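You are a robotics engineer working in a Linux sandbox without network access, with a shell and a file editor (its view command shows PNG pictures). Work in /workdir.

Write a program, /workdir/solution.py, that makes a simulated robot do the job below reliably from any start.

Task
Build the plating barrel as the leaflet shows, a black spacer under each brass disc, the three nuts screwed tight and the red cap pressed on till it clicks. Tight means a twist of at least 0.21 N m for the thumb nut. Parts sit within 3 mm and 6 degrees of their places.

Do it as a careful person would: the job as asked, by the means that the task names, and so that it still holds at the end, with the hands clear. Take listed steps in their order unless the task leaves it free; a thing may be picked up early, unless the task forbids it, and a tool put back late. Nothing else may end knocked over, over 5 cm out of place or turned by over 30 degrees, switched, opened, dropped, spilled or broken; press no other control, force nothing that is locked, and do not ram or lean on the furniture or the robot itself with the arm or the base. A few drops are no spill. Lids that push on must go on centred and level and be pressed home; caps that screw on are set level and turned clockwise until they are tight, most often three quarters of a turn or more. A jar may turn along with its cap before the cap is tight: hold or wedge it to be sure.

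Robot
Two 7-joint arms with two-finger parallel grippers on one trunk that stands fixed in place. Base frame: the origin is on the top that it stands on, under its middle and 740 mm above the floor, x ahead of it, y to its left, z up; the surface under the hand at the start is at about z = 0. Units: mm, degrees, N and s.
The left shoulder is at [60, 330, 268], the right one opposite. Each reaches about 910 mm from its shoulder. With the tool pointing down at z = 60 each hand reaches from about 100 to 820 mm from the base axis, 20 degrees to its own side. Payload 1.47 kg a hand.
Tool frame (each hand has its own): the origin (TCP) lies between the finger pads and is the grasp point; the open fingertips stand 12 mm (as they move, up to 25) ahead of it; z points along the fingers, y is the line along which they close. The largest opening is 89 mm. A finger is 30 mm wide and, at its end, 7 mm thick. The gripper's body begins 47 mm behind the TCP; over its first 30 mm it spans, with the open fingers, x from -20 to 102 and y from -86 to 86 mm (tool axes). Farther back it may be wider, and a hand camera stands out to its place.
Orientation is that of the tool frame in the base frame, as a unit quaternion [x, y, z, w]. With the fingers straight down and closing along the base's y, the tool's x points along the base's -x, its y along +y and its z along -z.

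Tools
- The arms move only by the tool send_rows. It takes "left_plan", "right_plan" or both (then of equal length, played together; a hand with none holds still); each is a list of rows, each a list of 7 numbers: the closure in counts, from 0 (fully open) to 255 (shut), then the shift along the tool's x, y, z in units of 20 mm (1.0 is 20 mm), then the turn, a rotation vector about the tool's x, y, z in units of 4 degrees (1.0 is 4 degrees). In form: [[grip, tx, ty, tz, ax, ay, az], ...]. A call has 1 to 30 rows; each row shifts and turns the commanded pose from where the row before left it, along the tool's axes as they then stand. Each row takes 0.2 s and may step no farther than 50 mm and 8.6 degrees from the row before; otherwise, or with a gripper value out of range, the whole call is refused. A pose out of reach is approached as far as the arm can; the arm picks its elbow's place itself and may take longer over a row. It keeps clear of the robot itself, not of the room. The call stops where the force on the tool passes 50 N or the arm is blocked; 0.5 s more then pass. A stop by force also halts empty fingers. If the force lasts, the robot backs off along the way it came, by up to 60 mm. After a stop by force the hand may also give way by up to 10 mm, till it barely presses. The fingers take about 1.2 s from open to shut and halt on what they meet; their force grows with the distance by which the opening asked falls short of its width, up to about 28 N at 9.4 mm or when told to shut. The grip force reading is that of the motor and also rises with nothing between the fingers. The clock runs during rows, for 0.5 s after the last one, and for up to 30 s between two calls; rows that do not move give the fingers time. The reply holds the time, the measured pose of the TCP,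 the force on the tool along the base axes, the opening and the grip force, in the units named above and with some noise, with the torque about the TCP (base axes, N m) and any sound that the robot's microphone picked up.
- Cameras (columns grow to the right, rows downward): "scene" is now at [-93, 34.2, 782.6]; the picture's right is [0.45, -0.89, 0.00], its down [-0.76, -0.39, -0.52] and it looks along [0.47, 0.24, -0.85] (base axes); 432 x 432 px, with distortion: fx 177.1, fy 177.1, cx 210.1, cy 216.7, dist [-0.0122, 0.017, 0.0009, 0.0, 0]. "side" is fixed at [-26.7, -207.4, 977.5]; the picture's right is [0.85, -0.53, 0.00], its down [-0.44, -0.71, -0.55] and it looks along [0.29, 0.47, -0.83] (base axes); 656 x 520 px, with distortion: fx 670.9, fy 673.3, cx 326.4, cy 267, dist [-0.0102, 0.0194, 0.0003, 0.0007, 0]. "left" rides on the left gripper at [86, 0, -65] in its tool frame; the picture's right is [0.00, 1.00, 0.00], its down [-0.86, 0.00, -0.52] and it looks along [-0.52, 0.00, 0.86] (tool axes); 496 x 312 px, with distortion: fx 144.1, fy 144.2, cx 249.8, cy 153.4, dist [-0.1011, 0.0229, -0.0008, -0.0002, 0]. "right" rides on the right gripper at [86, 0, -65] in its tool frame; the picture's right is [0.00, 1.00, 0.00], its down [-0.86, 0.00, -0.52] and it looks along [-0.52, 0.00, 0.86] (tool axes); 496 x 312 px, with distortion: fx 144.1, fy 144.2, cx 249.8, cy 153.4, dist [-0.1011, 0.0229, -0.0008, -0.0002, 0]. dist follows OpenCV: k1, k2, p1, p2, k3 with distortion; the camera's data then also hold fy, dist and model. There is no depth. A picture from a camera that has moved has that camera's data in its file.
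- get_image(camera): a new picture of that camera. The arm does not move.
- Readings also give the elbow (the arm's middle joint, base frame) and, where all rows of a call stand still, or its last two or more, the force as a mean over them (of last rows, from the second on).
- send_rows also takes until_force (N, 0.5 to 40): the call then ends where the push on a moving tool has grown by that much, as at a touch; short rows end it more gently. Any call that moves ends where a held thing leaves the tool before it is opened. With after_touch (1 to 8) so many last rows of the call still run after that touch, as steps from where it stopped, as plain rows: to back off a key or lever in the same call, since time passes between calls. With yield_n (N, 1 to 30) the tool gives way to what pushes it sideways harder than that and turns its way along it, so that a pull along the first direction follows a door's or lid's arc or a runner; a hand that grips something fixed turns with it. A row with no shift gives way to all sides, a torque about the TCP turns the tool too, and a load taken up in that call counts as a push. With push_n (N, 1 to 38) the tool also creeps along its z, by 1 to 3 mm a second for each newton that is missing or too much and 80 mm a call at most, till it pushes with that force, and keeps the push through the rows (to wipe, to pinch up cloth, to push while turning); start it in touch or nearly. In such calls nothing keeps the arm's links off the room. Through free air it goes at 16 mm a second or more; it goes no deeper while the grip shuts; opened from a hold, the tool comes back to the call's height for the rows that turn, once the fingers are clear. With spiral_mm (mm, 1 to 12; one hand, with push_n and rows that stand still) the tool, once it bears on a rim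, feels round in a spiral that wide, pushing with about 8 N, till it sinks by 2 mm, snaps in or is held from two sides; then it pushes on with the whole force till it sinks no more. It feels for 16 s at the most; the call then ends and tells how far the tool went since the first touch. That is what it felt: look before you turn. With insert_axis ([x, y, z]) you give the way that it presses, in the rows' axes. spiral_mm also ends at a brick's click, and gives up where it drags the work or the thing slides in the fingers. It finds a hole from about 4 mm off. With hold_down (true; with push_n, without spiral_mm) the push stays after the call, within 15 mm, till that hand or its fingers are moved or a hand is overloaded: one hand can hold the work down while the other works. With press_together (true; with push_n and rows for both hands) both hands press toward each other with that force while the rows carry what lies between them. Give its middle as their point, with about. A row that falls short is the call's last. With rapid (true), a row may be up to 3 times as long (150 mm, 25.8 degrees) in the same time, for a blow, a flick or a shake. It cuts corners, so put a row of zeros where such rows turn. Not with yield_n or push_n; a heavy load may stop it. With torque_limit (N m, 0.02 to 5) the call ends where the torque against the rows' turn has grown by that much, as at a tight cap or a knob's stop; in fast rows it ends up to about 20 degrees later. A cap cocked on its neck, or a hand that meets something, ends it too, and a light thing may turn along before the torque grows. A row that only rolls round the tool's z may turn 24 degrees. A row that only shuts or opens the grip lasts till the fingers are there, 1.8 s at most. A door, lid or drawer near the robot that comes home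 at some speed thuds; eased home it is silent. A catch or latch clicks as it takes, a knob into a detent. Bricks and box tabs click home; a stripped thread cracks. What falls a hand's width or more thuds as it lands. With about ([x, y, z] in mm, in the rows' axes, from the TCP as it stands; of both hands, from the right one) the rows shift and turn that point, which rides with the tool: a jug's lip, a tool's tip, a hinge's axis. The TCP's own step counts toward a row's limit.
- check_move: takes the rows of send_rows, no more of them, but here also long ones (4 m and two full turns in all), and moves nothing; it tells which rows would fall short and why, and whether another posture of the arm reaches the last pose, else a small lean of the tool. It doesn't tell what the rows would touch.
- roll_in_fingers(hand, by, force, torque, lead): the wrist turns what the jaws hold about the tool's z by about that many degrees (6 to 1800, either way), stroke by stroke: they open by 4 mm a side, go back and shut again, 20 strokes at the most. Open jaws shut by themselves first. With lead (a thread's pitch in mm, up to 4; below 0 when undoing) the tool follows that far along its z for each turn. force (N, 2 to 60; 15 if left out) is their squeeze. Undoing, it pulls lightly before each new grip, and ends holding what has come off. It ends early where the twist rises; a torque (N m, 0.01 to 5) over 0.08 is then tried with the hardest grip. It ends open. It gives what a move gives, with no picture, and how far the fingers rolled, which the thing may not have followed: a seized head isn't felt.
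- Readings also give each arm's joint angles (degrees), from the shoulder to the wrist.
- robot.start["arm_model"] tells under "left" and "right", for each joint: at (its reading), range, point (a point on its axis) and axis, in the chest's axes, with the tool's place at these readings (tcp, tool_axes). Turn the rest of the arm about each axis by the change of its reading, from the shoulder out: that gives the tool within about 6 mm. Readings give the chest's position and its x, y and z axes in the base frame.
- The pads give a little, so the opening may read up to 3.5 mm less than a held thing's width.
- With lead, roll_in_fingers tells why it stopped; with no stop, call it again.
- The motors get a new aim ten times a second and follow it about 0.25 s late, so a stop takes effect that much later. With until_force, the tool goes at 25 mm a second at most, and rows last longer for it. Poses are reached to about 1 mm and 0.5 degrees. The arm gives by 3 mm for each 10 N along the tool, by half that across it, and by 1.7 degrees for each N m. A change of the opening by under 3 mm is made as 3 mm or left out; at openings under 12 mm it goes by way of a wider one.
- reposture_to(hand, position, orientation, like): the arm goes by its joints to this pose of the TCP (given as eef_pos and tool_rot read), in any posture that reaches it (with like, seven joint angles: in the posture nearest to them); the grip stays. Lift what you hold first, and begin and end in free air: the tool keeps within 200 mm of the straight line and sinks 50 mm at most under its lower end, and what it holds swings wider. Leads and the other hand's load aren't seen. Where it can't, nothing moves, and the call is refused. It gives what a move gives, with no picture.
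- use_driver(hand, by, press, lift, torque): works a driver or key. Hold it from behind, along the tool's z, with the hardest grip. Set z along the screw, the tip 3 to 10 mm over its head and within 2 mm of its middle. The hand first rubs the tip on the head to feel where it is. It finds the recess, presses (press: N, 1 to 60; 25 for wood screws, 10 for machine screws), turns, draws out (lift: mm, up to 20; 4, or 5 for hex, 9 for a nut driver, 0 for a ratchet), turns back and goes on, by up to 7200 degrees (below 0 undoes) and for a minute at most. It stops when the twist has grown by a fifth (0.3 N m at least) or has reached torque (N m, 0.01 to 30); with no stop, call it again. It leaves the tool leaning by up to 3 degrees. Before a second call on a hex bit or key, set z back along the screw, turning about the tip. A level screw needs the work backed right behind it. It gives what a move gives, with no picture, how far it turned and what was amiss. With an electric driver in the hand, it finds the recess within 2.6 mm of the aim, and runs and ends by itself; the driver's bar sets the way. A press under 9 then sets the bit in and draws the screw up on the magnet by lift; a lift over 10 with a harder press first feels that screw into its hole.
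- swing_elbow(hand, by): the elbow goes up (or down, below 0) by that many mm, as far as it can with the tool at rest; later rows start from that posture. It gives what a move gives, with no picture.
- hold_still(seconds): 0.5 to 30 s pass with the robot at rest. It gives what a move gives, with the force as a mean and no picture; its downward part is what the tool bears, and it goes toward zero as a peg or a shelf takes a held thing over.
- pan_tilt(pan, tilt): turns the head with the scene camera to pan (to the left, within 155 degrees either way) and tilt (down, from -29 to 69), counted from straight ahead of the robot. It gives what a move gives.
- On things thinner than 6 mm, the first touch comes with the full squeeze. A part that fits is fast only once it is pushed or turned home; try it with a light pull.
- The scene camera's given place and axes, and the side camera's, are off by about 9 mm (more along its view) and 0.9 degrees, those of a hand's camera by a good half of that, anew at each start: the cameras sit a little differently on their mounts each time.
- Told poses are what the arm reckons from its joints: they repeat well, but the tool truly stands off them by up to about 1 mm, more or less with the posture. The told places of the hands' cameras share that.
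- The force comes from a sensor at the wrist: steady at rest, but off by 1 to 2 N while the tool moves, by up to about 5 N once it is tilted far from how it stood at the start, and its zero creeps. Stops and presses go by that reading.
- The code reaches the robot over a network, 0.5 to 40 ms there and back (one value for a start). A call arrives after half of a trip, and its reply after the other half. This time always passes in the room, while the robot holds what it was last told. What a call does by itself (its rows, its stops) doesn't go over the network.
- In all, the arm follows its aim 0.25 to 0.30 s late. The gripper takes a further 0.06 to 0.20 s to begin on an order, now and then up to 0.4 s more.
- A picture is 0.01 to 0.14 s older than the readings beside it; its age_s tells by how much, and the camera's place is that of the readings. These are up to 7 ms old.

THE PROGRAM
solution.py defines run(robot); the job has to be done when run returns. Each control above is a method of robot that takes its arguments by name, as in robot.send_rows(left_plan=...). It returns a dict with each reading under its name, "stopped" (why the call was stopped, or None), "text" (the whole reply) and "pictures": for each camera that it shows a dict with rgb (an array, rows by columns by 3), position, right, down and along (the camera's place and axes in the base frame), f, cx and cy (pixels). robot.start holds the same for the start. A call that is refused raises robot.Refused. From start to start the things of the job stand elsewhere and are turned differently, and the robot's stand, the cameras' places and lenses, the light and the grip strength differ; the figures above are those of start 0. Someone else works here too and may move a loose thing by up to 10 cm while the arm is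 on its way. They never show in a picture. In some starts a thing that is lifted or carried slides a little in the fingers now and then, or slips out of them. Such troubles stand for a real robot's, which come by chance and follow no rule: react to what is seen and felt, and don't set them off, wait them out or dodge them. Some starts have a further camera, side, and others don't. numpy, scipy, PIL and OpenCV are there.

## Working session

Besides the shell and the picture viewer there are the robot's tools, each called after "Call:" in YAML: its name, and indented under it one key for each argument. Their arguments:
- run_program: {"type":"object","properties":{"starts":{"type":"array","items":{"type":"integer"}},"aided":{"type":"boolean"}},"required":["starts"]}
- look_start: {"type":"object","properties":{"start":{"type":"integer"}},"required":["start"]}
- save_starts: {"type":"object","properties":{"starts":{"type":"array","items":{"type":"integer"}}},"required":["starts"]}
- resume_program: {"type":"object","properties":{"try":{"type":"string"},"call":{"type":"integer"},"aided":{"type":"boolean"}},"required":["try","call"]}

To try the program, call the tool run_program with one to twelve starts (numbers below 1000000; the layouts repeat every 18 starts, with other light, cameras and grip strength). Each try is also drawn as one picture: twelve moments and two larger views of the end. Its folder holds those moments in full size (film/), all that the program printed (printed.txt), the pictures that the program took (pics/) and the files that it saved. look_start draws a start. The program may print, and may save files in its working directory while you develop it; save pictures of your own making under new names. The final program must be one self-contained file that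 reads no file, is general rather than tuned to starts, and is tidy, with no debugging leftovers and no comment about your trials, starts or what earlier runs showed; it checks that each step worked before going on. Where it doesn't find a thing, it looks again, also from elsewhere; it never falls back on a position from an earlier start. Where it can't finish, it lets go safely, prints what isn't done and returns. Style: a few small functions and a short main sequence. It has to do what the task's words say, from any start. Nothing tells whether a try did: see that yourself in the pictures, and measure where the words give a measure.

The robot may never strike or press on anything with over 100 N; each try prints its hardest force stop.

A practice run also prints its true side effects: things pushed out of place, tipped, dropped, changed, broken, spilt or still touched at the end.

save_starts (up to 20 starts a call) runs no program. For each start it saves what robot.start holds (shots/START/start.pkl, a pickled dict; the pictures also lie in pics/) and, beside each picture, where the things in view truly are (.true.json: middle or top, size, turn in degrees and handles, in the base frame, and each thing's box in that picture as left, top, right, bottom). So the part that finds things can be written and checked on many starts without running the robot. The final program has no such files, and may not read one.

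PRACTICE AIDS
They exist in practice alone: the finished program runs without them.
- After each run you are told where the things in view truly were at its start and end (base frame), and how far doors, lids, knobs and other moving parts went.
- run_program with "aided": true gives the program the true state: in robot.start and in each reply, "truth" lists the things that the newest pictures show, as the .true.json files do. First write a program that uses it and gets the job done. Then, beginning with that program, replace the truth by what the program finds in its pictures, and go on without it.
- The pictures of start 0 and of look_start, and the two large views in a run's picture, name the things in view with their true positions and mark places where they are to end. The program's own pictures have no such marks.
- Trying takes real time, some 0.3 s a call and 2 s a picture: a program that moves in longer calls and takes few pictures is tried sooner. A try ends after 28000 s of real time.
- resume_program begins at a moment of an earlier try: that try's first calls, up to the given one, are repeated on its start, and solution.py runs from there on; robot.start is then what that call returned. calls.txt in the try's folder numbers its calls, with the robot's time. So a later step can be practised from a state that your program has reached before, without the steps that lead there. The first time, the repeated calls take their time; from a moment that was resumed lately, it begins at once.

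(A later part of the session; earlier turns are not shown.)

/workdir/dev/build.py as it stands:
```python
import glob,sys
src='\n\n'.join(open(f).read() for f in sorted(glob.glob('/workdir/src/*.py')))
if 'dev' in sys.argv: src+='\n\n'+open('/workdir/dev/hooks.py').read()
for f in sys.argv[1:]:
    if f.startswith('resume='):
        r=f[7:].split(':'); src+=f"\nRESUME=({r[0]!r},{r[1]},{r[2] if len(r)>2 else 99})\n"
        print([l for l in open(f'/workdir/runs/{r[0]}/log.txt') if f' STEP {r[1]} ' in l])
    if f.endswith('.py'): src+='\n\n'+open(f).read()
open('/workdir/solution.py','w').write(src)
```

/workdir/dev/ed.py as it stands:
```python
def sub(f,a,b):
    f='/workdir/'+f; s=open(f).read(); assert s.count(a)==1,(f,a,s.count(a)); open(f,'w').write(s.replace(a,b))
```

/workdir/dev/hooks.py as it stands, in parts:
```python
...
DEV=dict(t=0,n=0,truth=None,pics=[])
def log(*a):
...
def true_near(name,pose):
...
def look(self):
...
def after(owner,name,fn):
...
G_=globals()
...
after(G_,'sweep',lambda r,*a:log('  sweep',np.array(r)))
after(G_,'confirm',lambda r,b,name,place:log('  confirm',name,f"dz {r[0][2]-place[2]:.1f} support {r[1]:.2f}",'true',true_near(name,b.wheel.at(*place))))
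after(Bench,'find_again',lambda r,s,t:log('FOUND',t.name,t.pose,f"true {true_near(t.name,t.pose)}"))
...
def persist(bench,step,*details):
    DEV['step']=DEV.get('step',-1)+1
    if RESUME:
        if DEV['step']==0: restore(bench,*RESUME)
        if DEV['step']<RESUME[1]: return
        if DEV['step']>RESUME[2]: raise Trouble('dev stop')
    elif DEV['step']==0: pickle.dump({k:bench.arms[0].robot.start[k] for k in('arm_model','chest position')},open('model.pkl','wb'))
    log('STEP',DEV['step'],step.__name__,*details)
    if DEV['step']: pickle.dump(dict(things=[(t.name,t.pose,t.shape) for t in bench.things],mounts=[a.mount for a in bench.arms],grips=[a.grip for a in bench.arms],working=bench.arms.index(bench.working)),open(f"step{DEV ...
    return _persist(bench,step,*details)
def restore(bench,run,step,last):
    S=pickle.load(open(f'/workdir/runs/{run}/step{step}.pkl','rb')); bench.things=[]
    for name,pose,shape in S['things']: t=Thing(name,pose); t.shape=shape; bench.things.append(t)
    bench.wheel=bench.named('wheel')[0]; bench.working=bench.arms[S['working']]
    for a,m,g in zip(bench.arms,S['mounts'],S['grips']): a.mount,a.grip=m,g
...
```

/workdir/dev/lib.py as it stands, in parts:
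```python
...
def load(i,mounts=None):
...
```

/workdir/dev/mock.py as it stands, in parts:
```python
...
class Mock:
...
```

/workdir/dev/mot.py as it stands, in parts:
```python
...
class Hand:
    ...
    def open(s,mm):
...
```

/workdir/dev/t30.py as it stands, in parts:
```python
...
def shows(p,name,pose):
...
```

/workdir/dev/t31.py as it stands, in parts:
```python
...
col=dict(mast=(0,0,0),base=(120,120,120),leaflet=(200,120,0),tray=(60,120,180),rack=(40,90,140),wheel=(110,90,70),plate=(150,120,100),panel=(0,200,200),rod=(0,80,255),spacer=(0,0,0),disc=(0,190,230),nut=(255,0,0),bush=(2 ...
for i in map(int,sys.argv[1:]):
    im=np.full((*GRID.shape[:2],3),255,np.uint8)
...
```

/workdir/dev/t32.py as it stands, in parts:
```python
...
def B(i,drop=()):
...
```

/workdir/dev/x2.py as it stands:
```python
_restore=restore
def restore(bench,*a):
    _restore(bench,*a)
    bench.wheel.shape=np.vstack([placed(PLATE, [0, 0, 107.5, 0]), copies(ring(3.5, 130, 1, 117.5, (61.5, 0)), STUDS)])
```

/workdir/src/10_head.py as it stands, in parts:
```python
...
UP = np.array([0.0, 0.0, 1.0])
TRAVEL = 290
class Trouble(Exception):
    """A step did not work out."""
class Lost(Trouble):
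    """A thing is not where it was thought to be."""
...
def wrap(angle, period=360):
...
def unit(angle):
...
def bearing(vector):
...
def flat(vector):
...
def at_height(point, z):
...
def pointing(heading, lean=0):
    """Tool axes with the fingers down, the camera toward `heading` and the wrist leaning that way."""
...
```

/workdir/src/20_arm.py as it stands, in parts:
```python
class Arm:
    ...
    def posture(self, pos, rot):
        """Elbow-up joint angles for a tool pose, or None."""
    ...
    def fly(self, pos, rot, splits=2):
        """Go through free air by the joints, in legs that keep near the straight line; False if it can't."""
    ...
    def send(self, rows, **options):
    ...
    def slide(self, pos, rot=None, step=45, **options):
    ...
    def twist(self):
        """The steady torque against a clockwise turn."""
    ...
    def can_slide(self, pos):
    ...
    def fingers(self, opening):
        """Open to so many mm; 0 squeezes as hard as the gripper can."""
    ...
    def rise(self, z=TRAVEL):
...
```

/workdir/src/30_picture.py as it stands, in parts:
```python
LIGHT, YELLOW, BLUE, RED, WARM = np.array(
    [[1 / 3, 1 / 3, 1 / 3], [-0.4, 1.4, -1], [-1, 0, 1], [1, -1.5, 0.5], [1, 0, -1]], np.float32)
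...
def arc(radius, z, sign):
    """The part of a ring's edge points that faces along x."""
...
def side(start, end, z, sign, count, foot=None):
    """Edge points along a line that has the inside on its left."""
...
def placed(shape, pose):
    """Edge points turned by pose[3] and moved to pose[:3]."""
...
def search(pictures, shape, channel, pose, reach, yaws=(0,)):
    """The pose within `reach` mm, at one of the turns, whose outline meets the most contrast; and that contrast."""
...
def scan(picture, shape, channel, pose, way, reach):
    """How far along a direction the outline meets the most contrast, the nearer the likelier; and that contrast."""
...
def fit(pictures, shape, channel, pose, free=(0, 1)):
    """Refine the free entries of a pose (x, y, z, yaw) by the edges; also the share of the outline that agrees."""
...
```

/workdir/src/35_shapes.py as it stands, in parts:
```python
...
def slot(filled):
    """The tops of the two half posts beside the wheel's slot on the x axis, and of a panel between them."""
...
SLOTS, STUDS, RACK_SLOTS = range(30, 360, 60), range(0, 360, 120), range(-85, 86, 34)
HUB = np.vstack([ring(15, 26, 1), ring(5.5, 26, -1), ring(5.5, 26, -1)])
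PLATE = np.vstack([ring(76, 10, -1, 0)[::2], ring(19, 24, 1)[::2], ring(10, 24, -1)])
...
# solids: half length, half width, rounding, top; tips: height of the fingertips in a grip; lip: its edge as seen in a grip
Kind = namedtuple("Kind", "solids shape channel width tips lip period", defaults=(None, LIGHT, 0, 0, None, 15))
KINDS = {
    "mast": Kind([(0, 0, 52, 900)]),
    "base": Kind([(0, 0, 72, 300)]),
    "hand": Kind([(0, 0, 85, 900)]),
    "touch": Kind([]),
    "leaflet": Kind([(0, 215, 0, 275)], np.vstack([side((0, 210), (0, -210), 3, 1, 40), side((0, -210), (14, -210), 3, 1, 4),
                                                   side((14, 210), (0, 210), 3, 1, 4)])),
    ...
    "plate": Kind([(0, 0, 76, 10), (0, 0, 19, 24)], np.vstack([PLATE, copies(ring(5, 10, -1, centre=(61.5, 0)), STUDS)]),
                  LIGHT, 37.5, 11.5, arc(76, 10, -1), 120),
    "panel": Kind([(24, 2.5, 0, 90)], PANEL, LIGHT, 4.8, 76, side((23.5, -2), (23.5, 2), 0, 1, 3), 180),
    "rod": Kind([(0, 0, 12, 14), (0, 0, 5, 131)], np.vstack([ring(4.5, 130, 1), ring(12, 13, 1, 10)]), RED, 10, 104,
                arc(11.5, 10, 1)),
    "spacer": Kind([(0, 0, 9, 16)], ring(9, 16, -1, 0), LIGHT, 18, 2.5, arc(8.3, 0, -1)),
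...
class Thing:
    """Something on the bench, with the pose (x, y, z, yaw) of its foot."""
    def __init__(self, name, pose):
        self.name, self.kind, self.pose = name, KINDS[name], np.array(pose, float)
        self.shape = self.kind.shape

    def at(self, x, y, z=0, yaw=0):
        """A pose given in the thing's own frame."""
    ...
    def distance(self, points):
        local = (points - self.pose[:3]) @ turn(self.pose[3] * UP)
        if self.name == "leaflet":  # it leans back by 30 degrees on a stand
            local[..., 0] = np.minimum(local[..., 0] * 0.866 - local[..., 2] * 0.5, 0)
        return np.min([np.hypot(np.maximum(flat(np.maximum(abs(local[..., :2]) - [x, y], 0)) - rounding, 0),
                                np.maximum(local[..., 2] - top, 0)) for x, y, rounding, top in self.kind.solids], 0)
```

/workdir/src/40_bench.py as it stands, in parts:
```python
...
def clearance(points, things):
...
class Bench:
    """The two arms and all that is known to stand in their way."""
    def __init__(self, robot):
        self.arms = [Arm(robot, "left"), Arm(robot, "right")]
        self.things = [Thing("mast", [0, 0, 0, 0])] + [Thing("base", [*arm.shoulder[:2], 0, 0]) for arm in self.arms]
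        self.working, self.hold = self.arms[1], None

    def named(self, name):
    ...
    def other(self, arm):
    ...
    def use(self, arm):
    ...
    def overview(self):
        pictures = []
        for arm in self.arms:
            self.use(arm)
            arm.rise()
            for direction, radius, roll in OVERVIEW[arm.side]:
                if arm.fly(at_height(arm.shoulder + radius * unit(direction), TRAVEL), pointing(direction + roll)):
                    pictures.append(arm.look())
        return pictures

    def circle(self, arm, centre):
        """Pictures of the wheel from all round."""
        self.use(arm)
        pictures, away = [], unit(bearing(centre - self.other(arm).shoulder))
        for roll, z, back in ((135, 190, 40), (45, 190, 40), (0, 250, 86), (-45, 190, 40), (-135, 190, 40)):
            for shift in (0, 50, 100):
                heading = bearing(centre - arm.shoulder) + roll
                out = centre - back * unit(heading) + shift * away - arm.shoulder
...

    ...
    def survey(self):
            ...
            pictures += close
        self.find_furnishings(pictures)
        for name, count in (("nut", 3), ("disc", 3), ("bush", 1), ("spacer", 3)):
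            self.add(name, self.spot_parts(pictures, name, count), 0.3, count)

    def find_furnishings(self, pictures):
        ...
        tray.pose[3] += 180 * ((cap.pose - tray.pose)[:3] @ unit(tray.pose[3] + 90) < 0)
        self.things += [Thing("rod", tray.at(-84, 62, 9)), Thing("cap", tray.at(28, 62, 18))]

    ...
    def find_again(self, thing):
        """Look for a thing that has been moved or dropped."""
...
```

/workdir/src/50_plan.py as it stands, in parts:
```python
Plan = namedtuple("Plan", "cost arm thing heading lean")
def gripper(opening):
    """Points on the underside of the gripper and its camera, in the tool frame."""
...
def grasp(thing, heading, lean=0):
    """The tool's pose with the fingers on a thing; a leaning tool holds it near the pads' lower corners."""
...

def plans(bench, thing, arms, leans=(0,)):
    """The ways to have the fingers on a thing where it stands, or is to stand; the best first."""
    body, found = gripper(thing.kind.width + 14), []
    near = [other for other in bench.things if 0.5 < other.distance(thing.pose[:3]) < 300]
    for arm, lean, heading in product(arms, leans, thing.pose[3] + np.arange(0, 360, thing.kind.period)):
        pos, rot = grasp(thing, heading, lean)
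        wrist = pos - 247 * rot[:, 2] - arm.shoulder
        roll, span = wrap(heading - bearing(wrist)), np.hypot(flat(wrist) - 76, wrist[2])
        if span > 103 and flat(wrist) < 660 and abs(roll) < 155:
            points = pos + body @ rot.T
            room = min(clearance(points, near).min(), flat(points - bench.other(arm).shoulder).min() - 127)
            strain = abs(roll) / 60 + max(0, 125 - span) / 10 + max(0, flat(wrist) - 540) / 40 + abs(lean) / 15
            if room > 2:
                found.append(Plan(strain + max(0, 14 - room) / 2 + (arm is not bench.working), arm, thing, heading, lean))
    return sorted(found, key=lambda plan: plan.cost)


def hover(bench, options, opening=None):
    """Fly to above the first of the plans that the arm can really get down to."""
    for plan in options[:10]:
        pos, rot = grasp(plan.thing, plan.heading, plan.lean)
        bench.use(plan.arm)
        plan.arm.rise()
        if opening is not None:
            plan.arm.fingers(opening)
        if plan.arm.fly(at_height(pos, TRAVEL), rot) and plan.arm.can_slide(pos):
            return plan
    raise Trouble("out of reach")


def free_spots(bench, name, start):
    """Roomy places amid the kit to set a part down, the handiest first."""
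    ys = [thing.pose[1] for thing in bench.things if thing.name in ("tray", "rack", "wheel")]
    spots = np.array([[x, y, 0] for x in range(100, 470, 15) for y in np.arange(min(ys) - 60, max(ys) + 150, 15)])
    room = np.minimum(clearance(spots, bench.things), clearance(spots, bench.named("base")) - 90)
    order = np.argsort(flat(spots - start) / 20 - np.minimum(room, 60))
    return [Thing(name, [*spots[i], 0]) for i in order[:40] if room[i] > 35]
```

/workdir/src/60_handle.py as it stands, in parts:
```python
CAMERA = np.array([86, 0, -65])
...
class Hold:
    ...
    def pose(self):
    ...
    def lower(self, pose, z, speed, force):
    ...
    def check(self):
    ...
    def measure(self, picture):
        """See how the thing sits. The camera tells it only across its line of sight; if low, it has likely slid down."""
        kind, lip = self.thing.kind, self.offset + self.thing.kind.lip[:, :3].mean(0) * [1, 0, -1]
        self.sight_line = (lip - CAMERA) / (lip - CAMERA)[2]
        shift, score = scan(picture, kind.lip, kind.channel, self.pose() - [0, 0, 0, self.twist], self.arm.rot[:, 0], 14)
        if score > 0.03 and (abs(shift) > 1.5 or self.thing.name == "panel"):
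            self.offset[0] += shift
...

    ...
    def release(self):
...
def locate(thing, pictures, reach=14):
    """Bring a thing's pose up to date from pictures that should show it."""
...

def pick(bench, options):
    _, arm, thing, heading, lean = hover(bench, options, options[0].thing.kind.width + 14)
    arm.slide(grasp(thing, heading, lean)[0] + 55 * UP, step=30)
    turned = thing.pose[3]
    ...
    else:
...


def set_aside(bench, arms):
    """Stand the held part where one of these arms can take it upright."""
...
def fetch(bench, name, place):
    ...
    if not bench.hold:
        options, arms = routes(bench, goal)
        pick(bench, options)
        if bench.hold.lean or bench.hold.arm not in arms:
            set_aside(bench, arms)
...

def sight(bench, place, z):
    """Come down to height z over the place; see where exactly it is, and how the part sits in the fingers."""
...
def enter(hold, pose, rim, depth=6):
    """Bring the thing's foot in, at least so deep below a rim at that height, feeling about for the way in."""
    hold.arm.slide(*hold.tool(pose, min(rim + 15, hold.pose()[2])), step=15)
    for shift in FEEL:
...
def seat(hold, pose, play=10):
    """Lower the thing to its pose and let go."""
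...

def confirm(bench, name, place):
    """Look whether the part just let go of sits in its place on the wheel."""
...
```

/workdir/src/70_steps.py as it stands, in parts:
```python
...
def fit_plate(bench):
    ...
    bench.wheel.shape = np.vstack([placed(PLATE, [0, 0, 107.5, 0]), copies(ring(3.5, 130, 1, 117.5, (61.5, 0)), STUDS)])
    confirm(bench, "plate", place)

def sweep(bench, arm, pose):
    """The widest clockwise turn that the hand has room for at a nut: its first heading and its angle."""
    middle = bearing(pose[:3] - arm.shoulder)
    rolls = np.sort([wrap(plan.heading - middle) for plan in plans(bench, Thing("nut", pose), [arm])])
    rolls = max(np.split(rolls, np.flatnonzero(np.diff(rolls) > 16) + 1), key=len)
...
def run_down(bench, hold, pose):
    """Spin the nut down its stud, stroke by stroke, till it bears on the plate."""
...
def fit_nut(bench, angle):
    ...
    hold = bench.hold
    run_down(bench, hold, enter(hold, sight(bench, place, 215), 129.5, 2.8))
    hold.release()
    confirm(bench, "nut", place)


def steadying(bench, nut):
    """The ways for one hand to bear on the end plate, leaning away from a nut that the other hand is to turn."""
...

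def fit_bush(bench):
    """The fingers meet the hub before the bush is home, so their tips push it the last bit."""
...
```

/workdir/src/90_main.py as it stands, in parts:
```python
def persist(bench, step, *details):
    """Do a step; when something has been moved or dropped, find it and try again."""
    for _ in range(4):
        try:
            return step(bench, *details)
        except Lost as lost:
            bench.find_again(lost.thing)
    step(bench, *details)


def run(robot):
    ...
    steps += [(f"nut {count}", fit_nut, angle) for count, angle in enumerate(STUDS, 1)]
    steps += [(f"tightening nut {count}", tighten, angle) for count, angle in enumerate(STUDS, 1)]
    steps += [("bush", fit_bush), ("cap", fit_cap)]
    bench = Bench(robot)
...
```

```bash
cd /workdir/dev && cat > t33.py <<'E'
exec(open('t32.py').read().split('L=(0')[0])
b=B(0,('spacer','disc','panel','plate','nut','rod')); th=b.named('bush')[0]; print(th.pose); arm=b.arms[0]; print(arm.shoulder)
for lean in (35,50,60):
  for h in (-120,-112,-105,-97,-90,60,68,75):
    pos,rot=grasp(th,h,lean); pts=pos+gripper(42)@rot.T
    db=flat(pts-arm.shoulder)-72; dw=np.where(pts[:,2]<135,flat(pts-b.wheel.pose[:3])-68,99)
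    print(lean,h,f"base {db.min():.0f}",gripper(42)[db.argmin()],f"z {pts[db.argmin(),2]:.0f} wheel {dw.min():.0f}",gripper(42)[dw.argmin()])
E
python3 t33.py
```

```text
[160. 286.   0.   0.]
[ 59.9 330.  268.1]
35 -120 base -30 [ -8.    69.64 -49.7 ] z 88 wheel 25 [ -8.   -69.64 -49.7 ]
35 -112 base -22 [ -8.    69.64 -49.7 ] z 88 wheel 17 [ -8.   -69.64 -49.7 ]
35 -105 base -14 [ -8.    69.64 -49.7 ] z 88 wheel 12 [ -8.   -69.64 -49.7 ]
35 -97 base -4 [ -8.    69.64 -49.7 ] z 88 wheel 7 [ -4.   -69.64 -49.7 ]
35 -90 base 0 [-15.  34.  14.] z 40 wheel 2 [  8.   -69.64 -49.7 ]
35 60 base -17 [ -8.   -69.64 -49.7 ] z 88 wheel 7 [ -4.    69.64 -49.7 ]
35 68 base -26 [ -8.   -69.64 -49.7 ] z 88 wheel 12 [ -8.    69.64 -49.7 ]
35 75 base -32 [ -8.   -69.64 -49.7 ] z 88 wheel 18 [ -8.    69.64 -49.7 ]
50 -120 base -22 [ -8.    69.64 -49.7 ] z 80 wheel 36 [ -8.   -69.64 -49.7 ]
50 -112 base -11 [ -8.    69.64 -49.7 ] z 80 wheel 25 [ -8.   -69.64 -49.7 ]
50 -105 base -1 [ -9.17  63.7  -45.08] z 78 wheel 17 [ -8.   -69.64 -49.7 ]
50 -97 base 2 [-15.  34.  14.] z 44 wheel 8 [ -8.   -69.64 -49.7 ]
50 -90 base 2 [-15.  34.  14.] z 44 wheel 2 [  0.   -69.64 -49.7 ]
50 60 base -5 [ -8.   -69.64 -49.7 ] z 80 wheel 8 [ -8.    69.64 -49.7 ]
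50 68 base -16 [ -8.   -69.64 -49.7 ] z 80 wheel 17 [ -8.    69.64 -49.7 ]
50 75 base -25 [ -8.   -69.64 -49.7 ] z 80 wheel 26 [ -8.    69.64 -49.7 ]
60 -120 base -16 [ -8.    69.64 -49.7 ] z 71 wheel 43 [ -8.   -69.64 -49.7 ]
60 -112 base -4 [ -8.    69.64 -49.7 ] z 71 wheel 31 [ -8.   -69.64 -49.7 ]
60 -105 base 3 [-15.  34.  14.] z 45 wheel 21 [ -8.   -69.64 -49.7 ]
60 -97 base 3 [-15.  34.  14.] z 45 wheel 10 [ -8.   -69.64 -49.7 ]
60 -90 base 4 [-15.  34.  14.] z 45 wheel 2 [ -8.   -69.64 -49.7 ]
60 60 base 3 [ -9.17 -63.7  -45.08] z 70 wheel 11 [ -8.    69.64 -49.7 ]
60 68 base -9 [ -8.   -69.64 -49.7 ] z 71 wheel 21 [ -8.    69.64 -49.7 ]
60 75 base -19 [ -8.   -69.64 -49.7 ] z 71 wheel 31 [ -8.    69.64 -49.7 ]
```

View /workdir/start0/pics/000_scene.png

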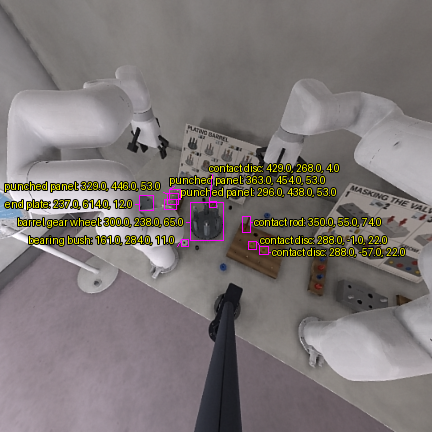

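```bash
cd /workdir && sed -n 58,110p runs/025_start13/moves.txt | cut -c1-150; cat dev/x1.py | head -50; python3 - <<'E'
import pickle
m=pickle.load(open('/workdir/runs/024_start13/model.pkl','rb'))
print(m['arm_model']['left']['range'])
E
```

```text
 659.3 #62 send r [ 158.7 -134.4  149.6] F [0.4 0.4 1. ] T [-0.06, 0.13, -0.07] op 29.5 {'push_n': 3, 'torque_limit': 0.1}  TORQUE
 660.1 #63 send r [ 158.7 -134.4  149.6] F [-0.3 -1.8  1.4] T [0.24, -0.12, 0.09] op 29.5   
 661.1 #64 hold r [ 158.7 -134.4  149.5] F [-0.1 -1.   0.9] T [0.26, -0.07, 0.08] op 29.5   
 662.1 #65 hold r [ 158.7 -134.4  149.5] F [1.  1.  0.6] T [-0.07, 0.19, 0.02] op 29.5   
 663.2 #66 hold r [ 158.7 -134.4  149.5] F [1.1 1.3 0.6] T [-0.18, 0.19, 0.04] op 29.5   
 664.0 #68 send r [ 158.7 -134.3  149.5] F [ 0.  -1.3  1.2] T [0.08, 0.06, 0.15] op 29.5   
 665.0 #69 hold r [ 158.7 -134.3  149.4] F [-0.3 -1.9  1.4] T [0.24, -0.11, 0.11] op 29.5   
 666.0 #70 hold r [ 158.7 -134.3  149.4] F [-0.5 -1.9  1.3] T [0.24, -0.15, 0.08] op 29.5   
 667.0 #71 hold r [ 158.7 -134.4  149.4] F [-0.2 -0.7  0.9] T [0.23, -0.08, 0.07] op 29.5   
 667.8 #72 send r [ 158.7 -134.3  149.4] F [ 0.9 -0.4  0.4] T [-0.05, 0.24, 0.1] op 29.5   
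 668.8 #73 hold r [ 158.7 -134.3  149.3] F [ 0.2 -0.8  0.9] T [0.02, 0.12, 0.08] op 29.5   
 669.9 #74 hold r [ 158.7 -134.3  149.3] F [0.7 0.5 0.7] T [-0.1, 0.19, 0.05] op 29.5   
 670.9 #75 hold r [ 158.6 -134.4  149.3] F [ 0.4 -0.1  0.7] T [-0.03, 0.14, 0.03] op 29.5   
 671.7 #77 send r [ 158.5 -134.4  149.3] F [0.8 0.2 0.8] T [-0.09, 0.22, 0.15] op 29.5   
 672.7 #78 hold r [ 158.5 -134.4  149.3] F [1.4 0.9 0.7] T [-0.03, 0.2, 0.03] op 29.5   
 673.7 #79 hold r [ 158.5 -134.4  149.2] F [0.7 0.  0.7] T [0.1, 0.0, 0.05] op 29.5   
 674.8 #80 hold r [ 158.6 -134.3  149.2] F [-0.4 -1.7  1.3] T [0.24, -0.12, 0.14] op 29.5   
 675.5 #81 send r [ 158.5 -134.3  149.2] F [1.4 0.3 0.8] T [0.04, 0.15, 0.19] op 29.5   
 676.6 #82 hold r [ 158.6 -134.2  149.2] F [-0.2 -1.   1.1] T [0.14, 0.04, 0.13] op 29.5   
 677.6 #83 hold r [ 158.5 -134.3  149.1] F [1.3 1.  0.7] T [-0.03, 0.14, 0.0] op 29.5   
 678.6 #84 hold r [ 158.5 -134.3  149.1] F [-0.4 -1.1  1.1] T [0.18, -0.02, 0.12] op 29.5   
 679.4 #86 send r [ 158.5 -134.3  149.1] F [1.6 0.8 0.8] T [-0.02, 0.19, 0.21] op 29.5   
 680.4 #87 hold r [ 158.5 -134.2  149.1] F [-0.5 -0.9  0.7] T [0.25, -0.21, 0.16] op 29.5   
 681.5 #88 hold r [ 158.4 -134.2  149.2] F [0.5 1.1 0.7] T [0.12, 0.03, 0.05] op 29.5   
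 682.5 #89 hold r [ 158.4 -134.1  149.2] F [0.  1.2 0.4] T [-0.06, 0.25, 0.06] op 29.5   
 683.3 #90 send r [ 158.5 -133.9  149.3] F [0.6 0.6 0.9] T [-0.02, 0.2, 0.29] op 29.5   
 684.3 #91 hold r [ 158.5 -133.6  149.1] F [-0.1 -0.5  0.8] T [0.21, -0.1, 0.24] op 29.5   
 685.3 #92 hold r [ 158.5 -133.7  149.1] F [-0.1 -0.6  1. ] T [0.23, -0.14, 0.22] op 29.5   
 686.3 #93 hold r [ 158.4 -133.7  149. ] F [ 0.1 -0.7  1.1] T [0.25, -0.21, 0.14] op 29.5   
 687.1 #95 send r [ 158.4 -134.4  149. ] F [ 1.1 -0.5  0.7] T [0.08, 0.0, 0.3] op 29.5   
 688.2 #96 hold r [ 158.5 -134.1  149.1] F [ 0.3 -0.3  0.7] T [0.09, 0.11, 0.14] op 29.5   
 689.2 #97 hold r [ 158.4 -134.   149.1] F [ 0.  -0.7  0.7] T [0.2, -0.19, 0.19] op 29.5   
 690.2 #98 hold r [ 158.4 -134.   149.1] F [0.7 0.5 0.6] T [0.14, -0.11, 0.09] op 29.5   
 691.0 #99 send r [ 158.5 -133.4  149.2] F [1.3 1.4 0.7] T [0.21, -0.12, 0.34] op 29.5   
 692.0 #100 hold r [ 158.3 -133.7  149.2] F [1.3 2.8 0.7] T [0.1, 0.02, 0.21] op 29.5   
 693.0 #101 hold r [ 158.1 -133.8  149.1] F [0.8 2.6 0.8] T [0.08, 0.09, 0.08] op 29.5   
 694.1 #102 hold r [ 158.1 -133.9  149.1] F [0.5 2.7 0.8] T [0.07, 0.06, 0.08] op 29.5   
 694.9 #104 send r [ 158.4 -134.1  148.9] F [2.4 1.6 0.8] T [0.03, 0.07, 0.26] op 29.5   
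 695.9 #105 hold r [ 158.5 -134.1  148.9] F [0.5 0.4 0.7] T [0.11, 0.19, 0.17] op 29.5   
 696.9 #106 hold r [ 158.5 -134.   148.9] F [ 0.  -0.3  0.9] T [0.19, -0.08, 0.21] op 29.5   
 697.9 #107 hold r [ 158.4 -134.   149. ] F [ 0.4 -0.5  0.8] T [0.2, -0.21, 0.19] op 29.5   
 698.7 #108 send r [ 158.8 -133.6  149. ] F [2.1 0.9 0.8] T [0.01, 0.21, 0.24] op 29.5   
 699.7 #109 hold r [ 158.7 -133.6  149. ] F [0.7 2.4 0.8] T [0.17, 0.06, 0.26] op 29.5   
 700.8 #110 hold r [ 158.5 -133.7  148.9] F [0.9 2.7 0.7] T [0.05, 0.29, 0.05] op 29.5   
 701.8 #111 hold r [ 158.5 -133.8  148.9] F [0.9 2.8 0.7] T [0.05, 0.28, 0.02] op 29.5   
 702.6 #113 send r [ 158.2 -135.   148.9] F [ 1.5 -1.2  1.1] T [0.11, -0.2, 0.2] op 29.5   
 703.6 #114 hold r [ 158.6 -134.4  148.9] F [-0.6 -2.3  1.8] T [0.04, 0.13, 0.04] op 29.5   
 704.6 #115 hold r [ 158.7 -134.2  148.9] F [-0.4 -2.   1.1] T [0.11, 0.05, 0.13] op 29.5   
 705.7 #116 hold r [ 158.7 -134.2  148.9] F [-0.2 -1.8  0.9] T [0.16, -0.02, 0.16] op 29.5   
 706.4 #117 send r [ 159.1 -133.6  148.8] F [ 1.5 -0.2  0.8] T [0.12, 0.2, 0.28] op 29.5   
 707.5 #118 hold r [ 159.1 -133.6  148.8] F [1.7 0.  0.8] T [0.17, -0.23, 0.25] op 29.5   
 708.5 #119 hold r [ 159.  -133.6  148.8] F [1.6 0.6 0.9] T [0.16, 0.22, 0.09] op 29.5   
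 709.5 #120 hold r [ 159.  -133.6  148.8] F [1.9 0.5 0.8] T [0.11, -0.15, 0.2] op 29.5   
def fit_nut(bench, angle):
    place = fetch(bench, "nut", (*61.5 * unit(angle)[:2], 117.5, 0))
    hold = bench.hold
    pose = enter(hold, sight(bench, place, 215), 131, 4)
    hold.lower(pose, 120, 7, 3)
    run_down(bench, hold.arm, pose)
    for _ in range(22):
        hold.arm.roll(3)
        hold.arm.twist()
        if _%2==0: hold.arm.look(); log('   wheel',true_near('wheel',bench.wheel.pose))
    hold.release()
    confirm(bench, "nut", place)
[[-175.0, 175.0], [-116.0, 118.0], [-175.0, 175.0], [-3.0, 181.0], [-175.0, 175.0], [-95.0, 178.0], [-175.0, 175.0]]
```

```bash
cd /workdir/dev && cat > /tmp/e.py <<'E'
import sys; sys.path.insert(0,'/workdir/dev')
from ed import sub
# ---- planning
sub('src/50_plan.py','''def plans(bench, thing, arms, leans=(0,)):
    """The ways to have the fingers on a thing where it stands, or is to stand; the best first."""
    body, found = gripper(thing.kind.width + 14), []
    near = [other for other in bench.things if 0.5 < other.distance(thing.pose[:3]) < 300]
    for arm, lean, heading in product(arms, leans, thing.pose[3] + np.arange(0, 360, thing.kind.period)):
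        pos, rot = grasp(thing, heading, lean)
        wrist = pos - 247 * rot[:, 2] - arm.shoulder
        roll, span = wrap(heading - bearing(wrist)), np.hypot(flat(wrist) - 76, wrist[2])
        if span > 103 and flat(wrist) < 660 and abs(roll) < 155:
            points = pos + body @ rot.T
            room = min(clearance(points, near).min(), flat(points - bench.other(arm).shoulder).min() - 127)
            strain = abs(roll) / 60 + max(0, 125 - span) / 10 + max(0, flat(wrist) - 540) / 40 + abs(lean) / 15
            if room > 2:
                found.append(Plan(strain + max(0, 14 - room) / 2 + (arm is not bench.working), arm, thing, heading, lean))
    return sorted(found, key=lambda plan: plan.cost)
''','''def plans(bench, thing, holds=None):
    """The ways to have the fingers on a thing where it stands, or is to stand, by pairs of arm and lean; the best first."""
    body, found = gripper(thing.kind.width + 14), []
    near = [other for other in bench.things if 0.5 < other.distance(thing.pose[:3]) < 300]
    for (arm, lean), heading in product(holds or product(bench.arms, thing.kind.leans),
                                        thing.pose[3] + np.arange(0, 360, thing.kind.period)):
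        pos, rot = grasp(thing, heading, lean)
        wrist, points = pos - 247 * rot[:, 2] - arm.shoulder, pos + body @ rot.T
        roll, span = wrap(heading - bearing(wrist)), np.hypot(flat(wrist) - 76, wrist[2])
        if span > 108 and flat(wrist) < 660 and abs(roll) < (170 if lean else 155) and points[body[:, 2] < -40, 2].min() > 12:
            room = min(clearance(points, near).min(), flat(points - bench.other(arm).shoulder).min() - 127)
            cost = (abs(roll) / 60 + max(0, 135 - span) / 6 + max(0, flat(wrist) - 540) / 40 + abs(lean) / 15
                    + max(0, 14 - room) / 2 + (arm is not bench.working))
            cost += 5 * sum((plan.arm, plan.lean) == (arm, lean) and abs(wrap(plan.heading - heading)) < 35
                            and flat(plan.thing.pose - thing.pose) < 15 for plan in bench.failed)
            if room > 2:
                found.append(Plan(cost, arm, thing, heading, lean))
    return sorted(found, key=lambda plan: plan.cost)
''')
sub('src/50_plan.py','''    for plan in options[:10]:
        pos, rot = grasp(plan.thing, plan.heading, plan.lean)
        bench.use(plan.arm)
        plan.arm.rise()
        if opening is not None:
            plan.arm.fingers(opening)
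        if plan.arm.fly(at_height(pos, TRAVEL), rot) and plan.arm.can_slide(pos):
            return plan
    raise Trouble("out of reach")
''','''    for plan in options[:30]:
        pos, rot = grasp(plan.thing, plan.heading, plan.lean)
        if plan.arm.posture(at_height(pos, TRAVEL), rot) is None:
            continue
        bench.use(plan.arm)
        plan.arm.rise()
        if opening:
            plan.arm.fingers(opening)
        if plan.arm.fly(at_height(pos, TRAVEL), rot) and plan.arm.can_slide(pos):
            bench.plan = plan
            return plan
    raise Trouble("neither hand can get there")
''')
sub('src/50_plan.py','''    """Roomy places amid the kit to set a part down, the handiest first."""
''','''    """Where a part can be set down, the handiest first: in its holder if it needs one, else in a roomy place amid the kit."""
    if name == "rod":
        return [Thing(name, bench.named("tray")[0].at(*ROD_HOLE))]
    if name == "panel":
        slots = [Thing(name, bench.named("rack")[0].at(0, y, 8)) for y in RACK_SLOTS]
        return [slot for slot in slots if all(flat(slot.pose - panel.pose) > 17 for panel in bench.named(name))]
''')
sub('src/50_plan.py','for i in order[:40] if room[i] > 35]','for i in order[:40] if room[i] > KINDS[name].solids[0][2] + 20]')
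sub('src/50_plan.py','''    order = np.argsort(flat(spots - start) / 20 - np.minimum(room, 60))
''','''    order = np.argsort(flat(spots - start) / 20 - np.minimum(room, KINDS[name].solids[0][2] + 45))
''')
sub('src/35_shapes.py','''HUB = np''','''ROD_HOLE = (-84, 62, 9)
LEANS = (0, 20, -20, 35, -35, 50, -50, -60)
HUB = np''')
sub('src/35_shapes.py','''"solids shape channel width tips lip period", defaults=(None, LIGHT, 0, 0, None, 15))''','''"solids shape channel width tips lip period leans", defaults=(None, LIGHT, 0, 0, None, 15, LEANS))''')
sub('src/35_shapes.py','''    "hand": Kind([(0, 0, 85, 900)]),
    "touch": Kind([]),
''','')
sub('src/35_shapes.py','arc(76, 10, -1), 120),','arc(76, 10, -1), 120, (0,)),')
sub('src/35_shapes.py','0, 1, 3), 180),','0, 1, 3), 180,\n                  (0, 20, -20, 30, -30)),')
sub('src/35_shapes.py','arc(11.5, 10, 1)),','arc(11.5, 10, 1), 15, (0,)),')
sub('src/35_shapes.py','''        self.shape = self.kind.shape
''','''        self.shape, self.solids = self.kind.shape, self.kind.solids
''')
sub('src/35_shapes.py','for x, y, rounding, top in self.kind.solids]','for x, y, rounding, top in self.solids]')
sub('src/40_bench.py','tray.at(-84, 62, 9)','tray.at(*ROD_HOLE)')
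sub('src/40_bench.py','self.working, self.hold = self.arms[1], None','self.working, self.hold, self.plan, self.failed = self.arms[1], None, None, []')
sub('src/40_bench.py','((135, 190, 40), (45, 190, 40), (0, 250, 86), (-45, 190, 40), (-135, 190, 40))','((135, 200, 40), (45, 200, 40), (0, 250, 86), (-45, 200, 40), (-135, 200, 40))')
sub('src/40_bench.py','''        self.use(arm)
        pictures, away''','''        self.use(arm)
        arm.rise()
        pictures, away''')
# ---- handling
s=open('/workdir/src/60_handle.py').read()
a=s.index('def set_aside'); b=s.index('def sight')
s=s[:a]+'''def set_aside(bench, holds=None):
    """Stand the held part somewhere, so that it can be taken again with one of these holds."""
    hold = bench.hold
    plan = hover(bench, [plan for spot in free_spots(bench, hold.thing.name, hold.arm.pos) if plans(bench, spot, holds)
                         for plan in plans(bench, spot, [(hold.arm, hold.lean)])[:2]])
    hold.check()
    hold.thing.pose = np.r_[plan.thing.pose[:3], plan.heading + hold.twist]
    seat(hold, enter(hold, hold.thing.pose, {"panel": 30, "rod": 18}.get(hold.thing.name, 15)))
    bench.things.append(hold.thing)


def routes(bench, goal):
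    """The ways to pick up a part for this place, the best first; and the holds that can set it there."""
    leans = goal.kind.leans if goal.name == "panel" else (0,)
    holds = {(plan.arm, plan.lean): plan.cost for plan in plans(bench, goal, product(bench.arms, leans))[::-1]}
    options = [plan for thing in bench.named(goal.name) for plan in plans(bench, thing)]
    if not holds or not (options or bench.hold):
        raise Trouble(f"there is no way to bring the {goal.name}")
    return sorted(options, key=lambda plan: plan.cost + holds.get((plan.arm, plan.lean), min(holds.values()) + 12)), holds


def fetch(bench, name, place):
    """Get a part into a hand and above its place (x, y, z, yaw) on the wheel; gives the place as the hand is turned."""
    goal = Thing(name, bench.wheel.at(*place))
    options, holds = routes(bench, goal)
    if not bench.hold:
        pick(bench, options)
    if (bench.hold.arm, bench.hold.lean) not in holds:
        set_aside(bench, holds)
        pick(bench, plans(bench, bench.things[-1], holds))
    inward = (bench.wheel.pose - goal.pose)[:3]  # the camera sees most from over the wheel's middle
    plan = hover(bench, sorted(plans(bench, goal, [(bench.hold.arm, bench.hold.lean)]),
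                               key=lambda plan: plan.cost - inward @ unit(plan.heading) / 10))
    bench.hold.check()
    return (*place[:3], plan.heading - bench.wheel.pose[3])


'''+s[b:]
a=s.index('def confirm')
s=s[:a]+'''def shows(picture, thing):
    pose, score = search([picture], thing.shape, thing.kind.channel, thing.pose, 2)
    return score + fit([picture], thing.shape, thing.kind.channel, pose, (2,))[1] > 0.7


def confirm(bench, name, place):
    """Look whether the part just let go of sits in its place on the wheel; if in doubt, look again from all round."""
    arm = bench.working
    arm.rise(215)
    if not shows(arm.look(), Thing(name, bench.wheel.at(*place))):
        bench.find_again(bench.wheel)
        part = Thing(name, bench.wheel.at(*place))
        if not any(shows(picture, part) for picture in bench.circle(arm, bench.wheel.pose[:3])):
            raise Lost(part)
'''
open('/workdir/src/60_handle.py','w').write(s)
sub('src/60_handle.py','''        kind, lip = self.thing.kind, self.offset + self.thing.kind.lip[:, :3].mean(0) * [1, 0, -1]
        self.sight_line = (lip - CAMERA) / (lip - CAMERA)[2]
        shift, score = scan(picture, kind.lip, kind.channel, self.pose() - [0, 0, 0, self.twist], self.arm.rot[:, 0], 14)
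''','''        kind, pose = self.thing.kind, self.pose() - [0, 0, 0, self.twist]
        lip = (placed(kind.lip, pose)[:, :3].mean(0) - self.arm.pos) @ self.arm.rot - CAMERA
        self.sight_line = lip / lip[2]
        shift, score = scan(picture, kind.lip, kind.channel, pose, self.arm.rot[:, 0], 14)
''')
sub('src/60_handle.py','''def pick(bench, options):
    _, arm, thing, heading, lean = hover(bench, options, options[0].thing.kind.width + 14)
''','''def pick(bench, options):
    _, arm, thing, heading, lean = hover(bench, options, options and options[0].thing.kind.width + 14)
''')
sub('src/60_handle.py','min(rim + 15, hold.pose()[2])), step=15)','min(rim + 15, hold.pose()[2])), step=20)')
# ---- steps
s=open('/workdir/src/70_steps.py').read()
a=s.index('def steadying'); b=s.index('def fit_bush')
s=s[:a]+s[b:]
open('/workdir/src/70_steps.py','w').write(s)
sub('src/70_steps.py','''        options, arms = routes(bench, goal)
        arm = hover(bench, plans(bench, goal, [options[0].arm] if options[0].arm in arms else arms)).arm
''','''        options, holds = routes(bench, goal)
        arm = hover(bench, sorted(plans(bench, goal, holds), key=lambda plan: plan.arm is not options[0].arm)).arm
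''')
sub('src/70_steps.py','''    confirm(bench, "plate", place)''','''    bench.wheel.solids = bench.wheel.solids + [(0, 0, 76, 135)]
    confirm(bench, "plate", place)''')
sub('src/70_steps.py','Thing("nut", pose), [arm])','Thing("nut", pose), [(arm, 0)])')
sub('src/70_steps.py','''    run_down(bench, hold, enter(hold, sight(bench, place, 215), 129.5, 2.8))
    hold.release()
''','''    pose = enter(hold, sight(bench, place, 215), 129.5, 2.8)
    run_down(bench, hold, pose)
    tighten(bench, hold, pose)
    hold.release()
    hold.arm.rise(215)
    hold.arm.fly(hold.arm.pos, pointing(pose[3]))
''')
sub('src/70_steps.py','''def fit_nut(''','''def tighten(bench, hold, pose):
    pass


def fit_nut(''')
sub('src/90_main.py','''    steps += [(f"tightening nut {count}", tighten, angle) for count, angle in enumerate(STUDS, 1)]
''','')
sub('src/90_main.py','''    """Do a step; when something has been moved or dropped, find it and try again."""
    for _ in range(4):
        try:
            return step(bench, *details)
        except Lost as lost:
            bench.find_again(lost.thing)
    step(bench, *details)
''','''    """Do a step. After a mishap, find what has gone astray or put down what is held, and try again another way."""
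    for _ in range(4):
        try:
            return step(bench, *details)
        except Trouble as trouble:
            print(f"Trying again, because {trouble}.")
            bench.failed += [bench.plan] if bench.plan else []
            if isinstance(trouble, Lost):
                bench.find_again(trouble.thing)
            elif bench.hold:
                set_aside(bench)
    step(bench, *details)
''')
sub('dev/hooks.py','''for name,pose,shape in S['things']: t=Thing(name,pose); t.shape=shape; bench.things.append(t)''','''for name,pose,shape in S['things']: t=Thing(name,pose); t.shape=shape if name=='wheel' else t.shape; bench.things.append(t)''')
sub('dev/hooks.py','''after(G_,'confirm',lambda r,b,name,place:log('  confirm',name,f"dz {r[0][2]-place[2]:.1f} support {r[1]:.2f}",'true',true_near(name,b.wheel.at(*place))))''','''after(G_,'shows',lambda r,p,t:log('  shows',t.name,f"pic{p.n} {DEV['score']:.2f}+{DEV['support']:.2f} dz {DEV['fit'][2]-t.pose[2]:.1f}",'true',true_near(t.name,t.pose)))''')
E
python3 /tmp/e.py && cat > x3.py <<'E'
PUSH=[10,6,14]
def tighten(bench,hold,pose):
    arm=hold.arm; push=PUSH.pop(0)
    first,angle=sweep(bench,arm,pose)
    arm.fingers(40)
    arm.roll(-wrap(first - bearing(arm.rot[:, 0]) - angle / 2) - angle / 2+100)
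    arm.slide(at_height(pose,148),step=5)
    rest=arm.twist(); arm.fingers(0)
    arm.send([[255,0,0,0,0,0,0]]*8,push_n=push); arm.twist()
    for i in range(22):
        arm.roll(4,push_n=push); t=arm.twist()
        if i%4==3: arm.look(); log('   wheel',true_near('wheel',bench.wheel.pose),true_near('nut',pose),arm.force,arm.pos,arm.opening)
        if t-rest>0.38: break
    arm.look(); log('   wheel',true_near('wheel',bench.wheel.pose),true_near('nut',pose),arm.force,arm.pos,arm.opening)
E
cat > t19.py <<'E'
from lib import *
from mock import Mock
SC=pickle.load(open('scenes.pkl','rb'))
ok=lambda p:p.arm.posture(at_height(grasp(p.thing,p.heading,p.lean)[0],TRAVEL),grasp(p.thing,p.heading,p.lean)[1]) is not None
for i in range(18):
    b=Bench(Mock(i)); b.things=[Thing(*x) for x in SC[i]]; b.wheel=b.named('wheel')[0]; t=time.time(); o=[]
    seq=[('rod',(0,0,16,0))]+[(n,(0,0,78.5,0)) for l in range(3) for n in('spacer','disc')]+[('panel',(*52*unit(a)[:2],16,a+90)) for a in SLOTS]+[('plate',(0,0,107.5,0))]+[('nut',(*61.5*unit(a)[:2],117.5,0)) for a in STUDS]+[('bush',(0,0,118,0)),('cap',(0,0,139,0))]
    for n,pl in seq:
        try:
            P,H=routes(b,Thing(n,b.wheel.at(*pl))); p=[p for p in P[:30] if ok(p)][0]; b.things.remove(p.thing); b.working=p.arm; c=H.get((p.arm,p.lean))
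            o.append(f"{n[0]}{p.arm.side[0].upper()}{p.cost:.0f}"+(f"@{p.lean}" if p.lean else '')+('*' if c is None else f"+{c:.0f}" if c>4 else '')+(f"/{sweep(b,p.arm if c else list(H)[-1][0],b.wheel.at(*pl))[1]:.0f}" if n=='nut' else ''))
        except (Trouble,IndexError) as e: o.append(n+'NONE')
        if n=='plate': b.wheel.solids = b.wheel.solids + [(0, 0, 76, 135)]
    print(i,*o,f"{time.time()-t:.0f}s")
E
python3 t19.py
```

```text
0 rL1 sL0 dL0 sL1 dL0 sL3@35* dL4 pL4 pL2@20 pL4 pL4 pL4 pL1 pL1 nL0/285 nL0/285 nL1/300 bushNONE cL0 12s
1 rL1 sL1@20* dL0 sL4@35* dL1 spacerNONE dL2@20* pL3 pL2@20 pL3 pL3 pL4 pL1 pL0 nL0/300 nL0/300 nL0/285 bL0 cL0 14s
2 rR0 sR0 dR0 sR1 dR0 sR4 dL4@35* pL4 pL2 pL4 pL4 pL4 pL1 pL1 nL0/300 nL1/285 nR1/285 bL3@20* cL1 16s
3 rR0 sR1 dR0 sR3 dR4 sR6@-50* dR1@20* pR4 pR4 pR4 pR2 pL5 pL2@20 pL0 nR1/300 nR0/300 nR1@20*/300 bR0 cR0 12s
4 rR0 sR0 dR0 sR1 dR0 sL8 dR2 pR4 pL4 pL2 pL3 pL3 pL1 pL0 nR1/285 nR3/300 nR4/300 bR3@20* cR0 16s
5 rR0 sR0 dR0 sR0 dR0 sR0 dL1 pL4 pL4 pL4 pL1 pL5 pL9@30 pL1 nL2/300 nR1/300 nR1@20*/300 bR1 cR0 13s
6 rR0 sR0 dR0 sR5 dR0 sR2@35* dR0 pR5 pL5 pL4 pL1 pL4 pL5 pL0 nR1/300 nR3/300 nR1@20*/300 bR0 cR0 12s
7 rR0 sR0 dR0 sR0 dR1 sR1 dR1 pR4 pR4 pR4 pL5 pL4 pL1 pL0 nR1/225 nR0/300 nR1@20*/285 bR1@20* cR0 11s
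8 rR0 sR0 dR1 sR0 dR0 sR1 dR6 pL5 pL1 pL4 pL4 pL4 pL1 pL0 nL3/300 nR1/285 nR4/285 bR1 cR0 12s
9 rL1 sL0 dL0 sL0 dL0 sL3 dL0 pL4@20 pL4 pL2 pL4 pL4 pL1 pL0 nL0/105 nL0/300 nL1/300 bL1 cL0 13s
10 rR0 sR0 dL1 sL1 dL2 sL1@20* dL3@35* pL4 pL4 pL4 pL1 pL5 pL4@30 pL1 nL0/285 nL1/285 nL6@20*/300 bL0 cL0 12s
11 rR0 sR0 dR0 sR0 dR0 sR2@20* dR1 pR4 pR4 pR5 pR5 pR5 pL2 pL1 nL0/300 nR1/300 nL3@20*/300 bL0 cR1 15s
12 rL1 sL0 dL0 sL1 dL0 sL5 dL1 pL3 pL2@30 pL3 pL3 pL5@30 pL2@20 pL0 nL0/300 nutNONE nL1/135 bR1* cL1 14s
13 rR0 sR0 dR0 sR0 dR0 sR1 dR2@20* pR2 pR3 pR0 pR3 pR3 pR0 pL1 nR1/300 nR0/285 nR0/300 bR0 cR0 11s
14 rR0 sR1 dR1 sR11 dR0 sR4@35* dR2 pR3 pR3 pR3 pR3 pR3 pR1 pR1 nR0/300 nR3/300 nR4/285 bR0 cR0 11s
15 rR0 sL1 dL0 sL0 dL0 sL1@20* dL0 pL3 pL3 pL4 pL4 pL4 pL1 pL0 nL0/300 nL0/300 nL2/300 bL1 cL0 12s
16 rR0 sR1 dR0 sR1@20* dR0 sL7@35* dR1 pR4 pL4 pL4 pL1 pL5 pL2@20 pL0 nL1/300 nR1/300 nR1/300 bR0 cR0 12s
17 rL1 sL0 dL0 sL1@20* dL0 sL6@20* dL3@20* pL3 pL5@30+5 pL4 pL4 pL4 pL1 pL0 nL0/300 nutNONE nL0/300 bL0 cL0 15s
```

```bash
cd /workdir/dev && cat > /tmp/e.py <<'E'
import sys; sys.path.insert(0,'/workdir/dev')
from ed import sub
s=open('/workdir/src/60_handle.py').read()
a=s.index('def routes'); b=s.index('def fetch')
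s=s[:a]+'''def routes(bench, goal):
    """The ways to pick up a part for this place, the best first; and the holds that can set it there, with their costs."""
    leans = goal.kind.leans if goal.name == "panel" else (0,)
    holds = {(plan.arm, plan.lean): plan.cost for plan in plans(bench, goal, product(bench.arms, leans))[::-1]}
    options = [plan._replace(cost=plan.cost + holds.get((plan.arm, plan.lean), min(holds.values()) + 12))
               for thing in bench.named(goal.name) if holds for plan in plans(bench, thing)]
    return sorted(options, key=lambda plan: plan.cost), holds


def roomier(bench, name, place):
    """The place within 45 mm of where the wheel first stood at which a part is easiest to bring."""
    wheel, start, found = bench.wheel, bench.wheel.pose, []
    others = [thing for thing in bench.things if thing is not wheel]
    for radius, angle in product((44, 30), range(0, 360, 30)):
        wheel.pose = np.r_[bench.home + radius * unit(angle), start[3]]
        if clearance(np.linspace(start, wheel.pose, 4)[1:, :3], others).min() > 84:
            found += [(plan.cost, wheel.pose) for plan in routes(bench, Thing(name, wheel.at(*place)))[0][:1]]
    wheel.pose = start
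    if not found:
        raise Trouble(f"there is no way to bring the {name}")
    return min(found, key=lambda one: one[0])[1]


def make_room(bench, name, place):
    """Draw the wheel a little aside by its rod."""
    target = roomier(bench, name, place)
    _, arm, rod, heading, _ = hover(bench, plans(bench, Thing("rod", bench.wheel.at(0, 0, 32))), 30)
    arm.slide(at_height(arm.pos, 215), step=30)
    locate(bench.wheel, [arm.look()])
    rod.pose = bench.wheel.at(0, 0, 32)
    arm.slide(grasp(rod, heading)[0] + 25 * UP, step=10)
    if arm.lower(grasp(rod, heading)[0]):
        arm.fingers(0)
        arm.slide(at_height(target, arm.pos[2]), step=3, until_force=8)
        arm.fingers(30)
        bench.wheel.pose[:2] = arm.pos[:2]
    bench.find_again(bench.wheel)


'''+s[b:]
open('/workdir/src/60_handle.py','w').write(s)
sub('src/60_handle.py','''    goal = Thing(name, bench.wheel.at(*place))
    options, holds = routes(bench, goal)
    if not bench.hold:
        pick(bench, options)
''','''    if not bench.hold and not routes(bench, Thing(name, bench.wheel.at(*place)))[0]:
        make_room(bench, name, place)
    goal = Thing(name, bench.wheel.at(*place))
    options, holds = routes(bench, goal)
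    if not bench.hold:
        pick(bench, options)
''')
sub('src/40_bench.py','''        self.find_furnishings(pictures)
''','''        self.home = self.wheel.pose[:3].copy()
        self.find_furnishings(pictures)
''')
sub('dev/hooks.py',"bench.wheel=bench.named('wheel')[0];","bench.wheel=bench.named('wheel')[0]; bench.home=S.get('home',bench.wheel.pose[:3].copy());")
sub('dev/hooks.py',"mounts=[a.mount for a in bench.arms],grips","home=bench.home,mounts=[a.mount for a in bench.arms],grips")
sub('dev/t19.py',"for i in range(18):","for i in map(int,sys.argv[1:]):")
sub('dev/t19.py',"t=time.time(); o=[]","b.home=b.wheel.pose[:3].copy(); t=time.time(); o=[]")
sub('dev/t19.py',"            P,H=routes","            if not routes(b,Thing(n,b.wheel.at(*pl)))[0]:\n                q=roomier(b,n,pl); o.append(f\"DRAG{(q-b.wheel.pose)[:2].astype(int)}{len(plans(b,Thing('rod',b.wheel.at(0,0,32))))}\"); b.wheel.pose=q\n            P,H=routes")
E
python3 /tmp/e.py && python3 t19.py 0 1 12 17
```

```text
0 rL2 sL0 dL0 sL1 dL0 sL15@35* dL4 pL5 pL4@20 pL4 pL5 pL4 pL2 pL1 nL0/285 nL0/285 nL1/300 DRAG[44  0]41 bL20@50* cL0 26s
1 rL2 sL13@20* dL0 sL16@35* dL1 DRAG[ 25 -15]21 sL16@20* dL13@20* pL5 pL3@20 pL4 pL5 pL4 pL2 pL1 nL0/300 nL0/300 nL0/285 bL0 cL0 31s
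12 rL3 sL1 dL1 sL1 dL1 sL6 dL2 pL6 pL5@30 pL5 pL3 pL8@30 pL4@20 pL2 nL0/300 DRAG[43  0]18 nL1/90 nL6/285 bR13* cL2 29s
17 rL2 sL0 dL1 sL14@20* dL1 sL18@20* dL15@20* pL4 pL10@30+5 pL6 pL4 pL5 pL2 pL1 nL0/300 DRAG[38 22]21 nL0/270 nL1/285 bL1 cL0 30s
```

```bash
cd /workdir && python3 dev/build.py dev resume=024_start13:15 dev/x2.py dev/x3.py
```

```text
[]
```

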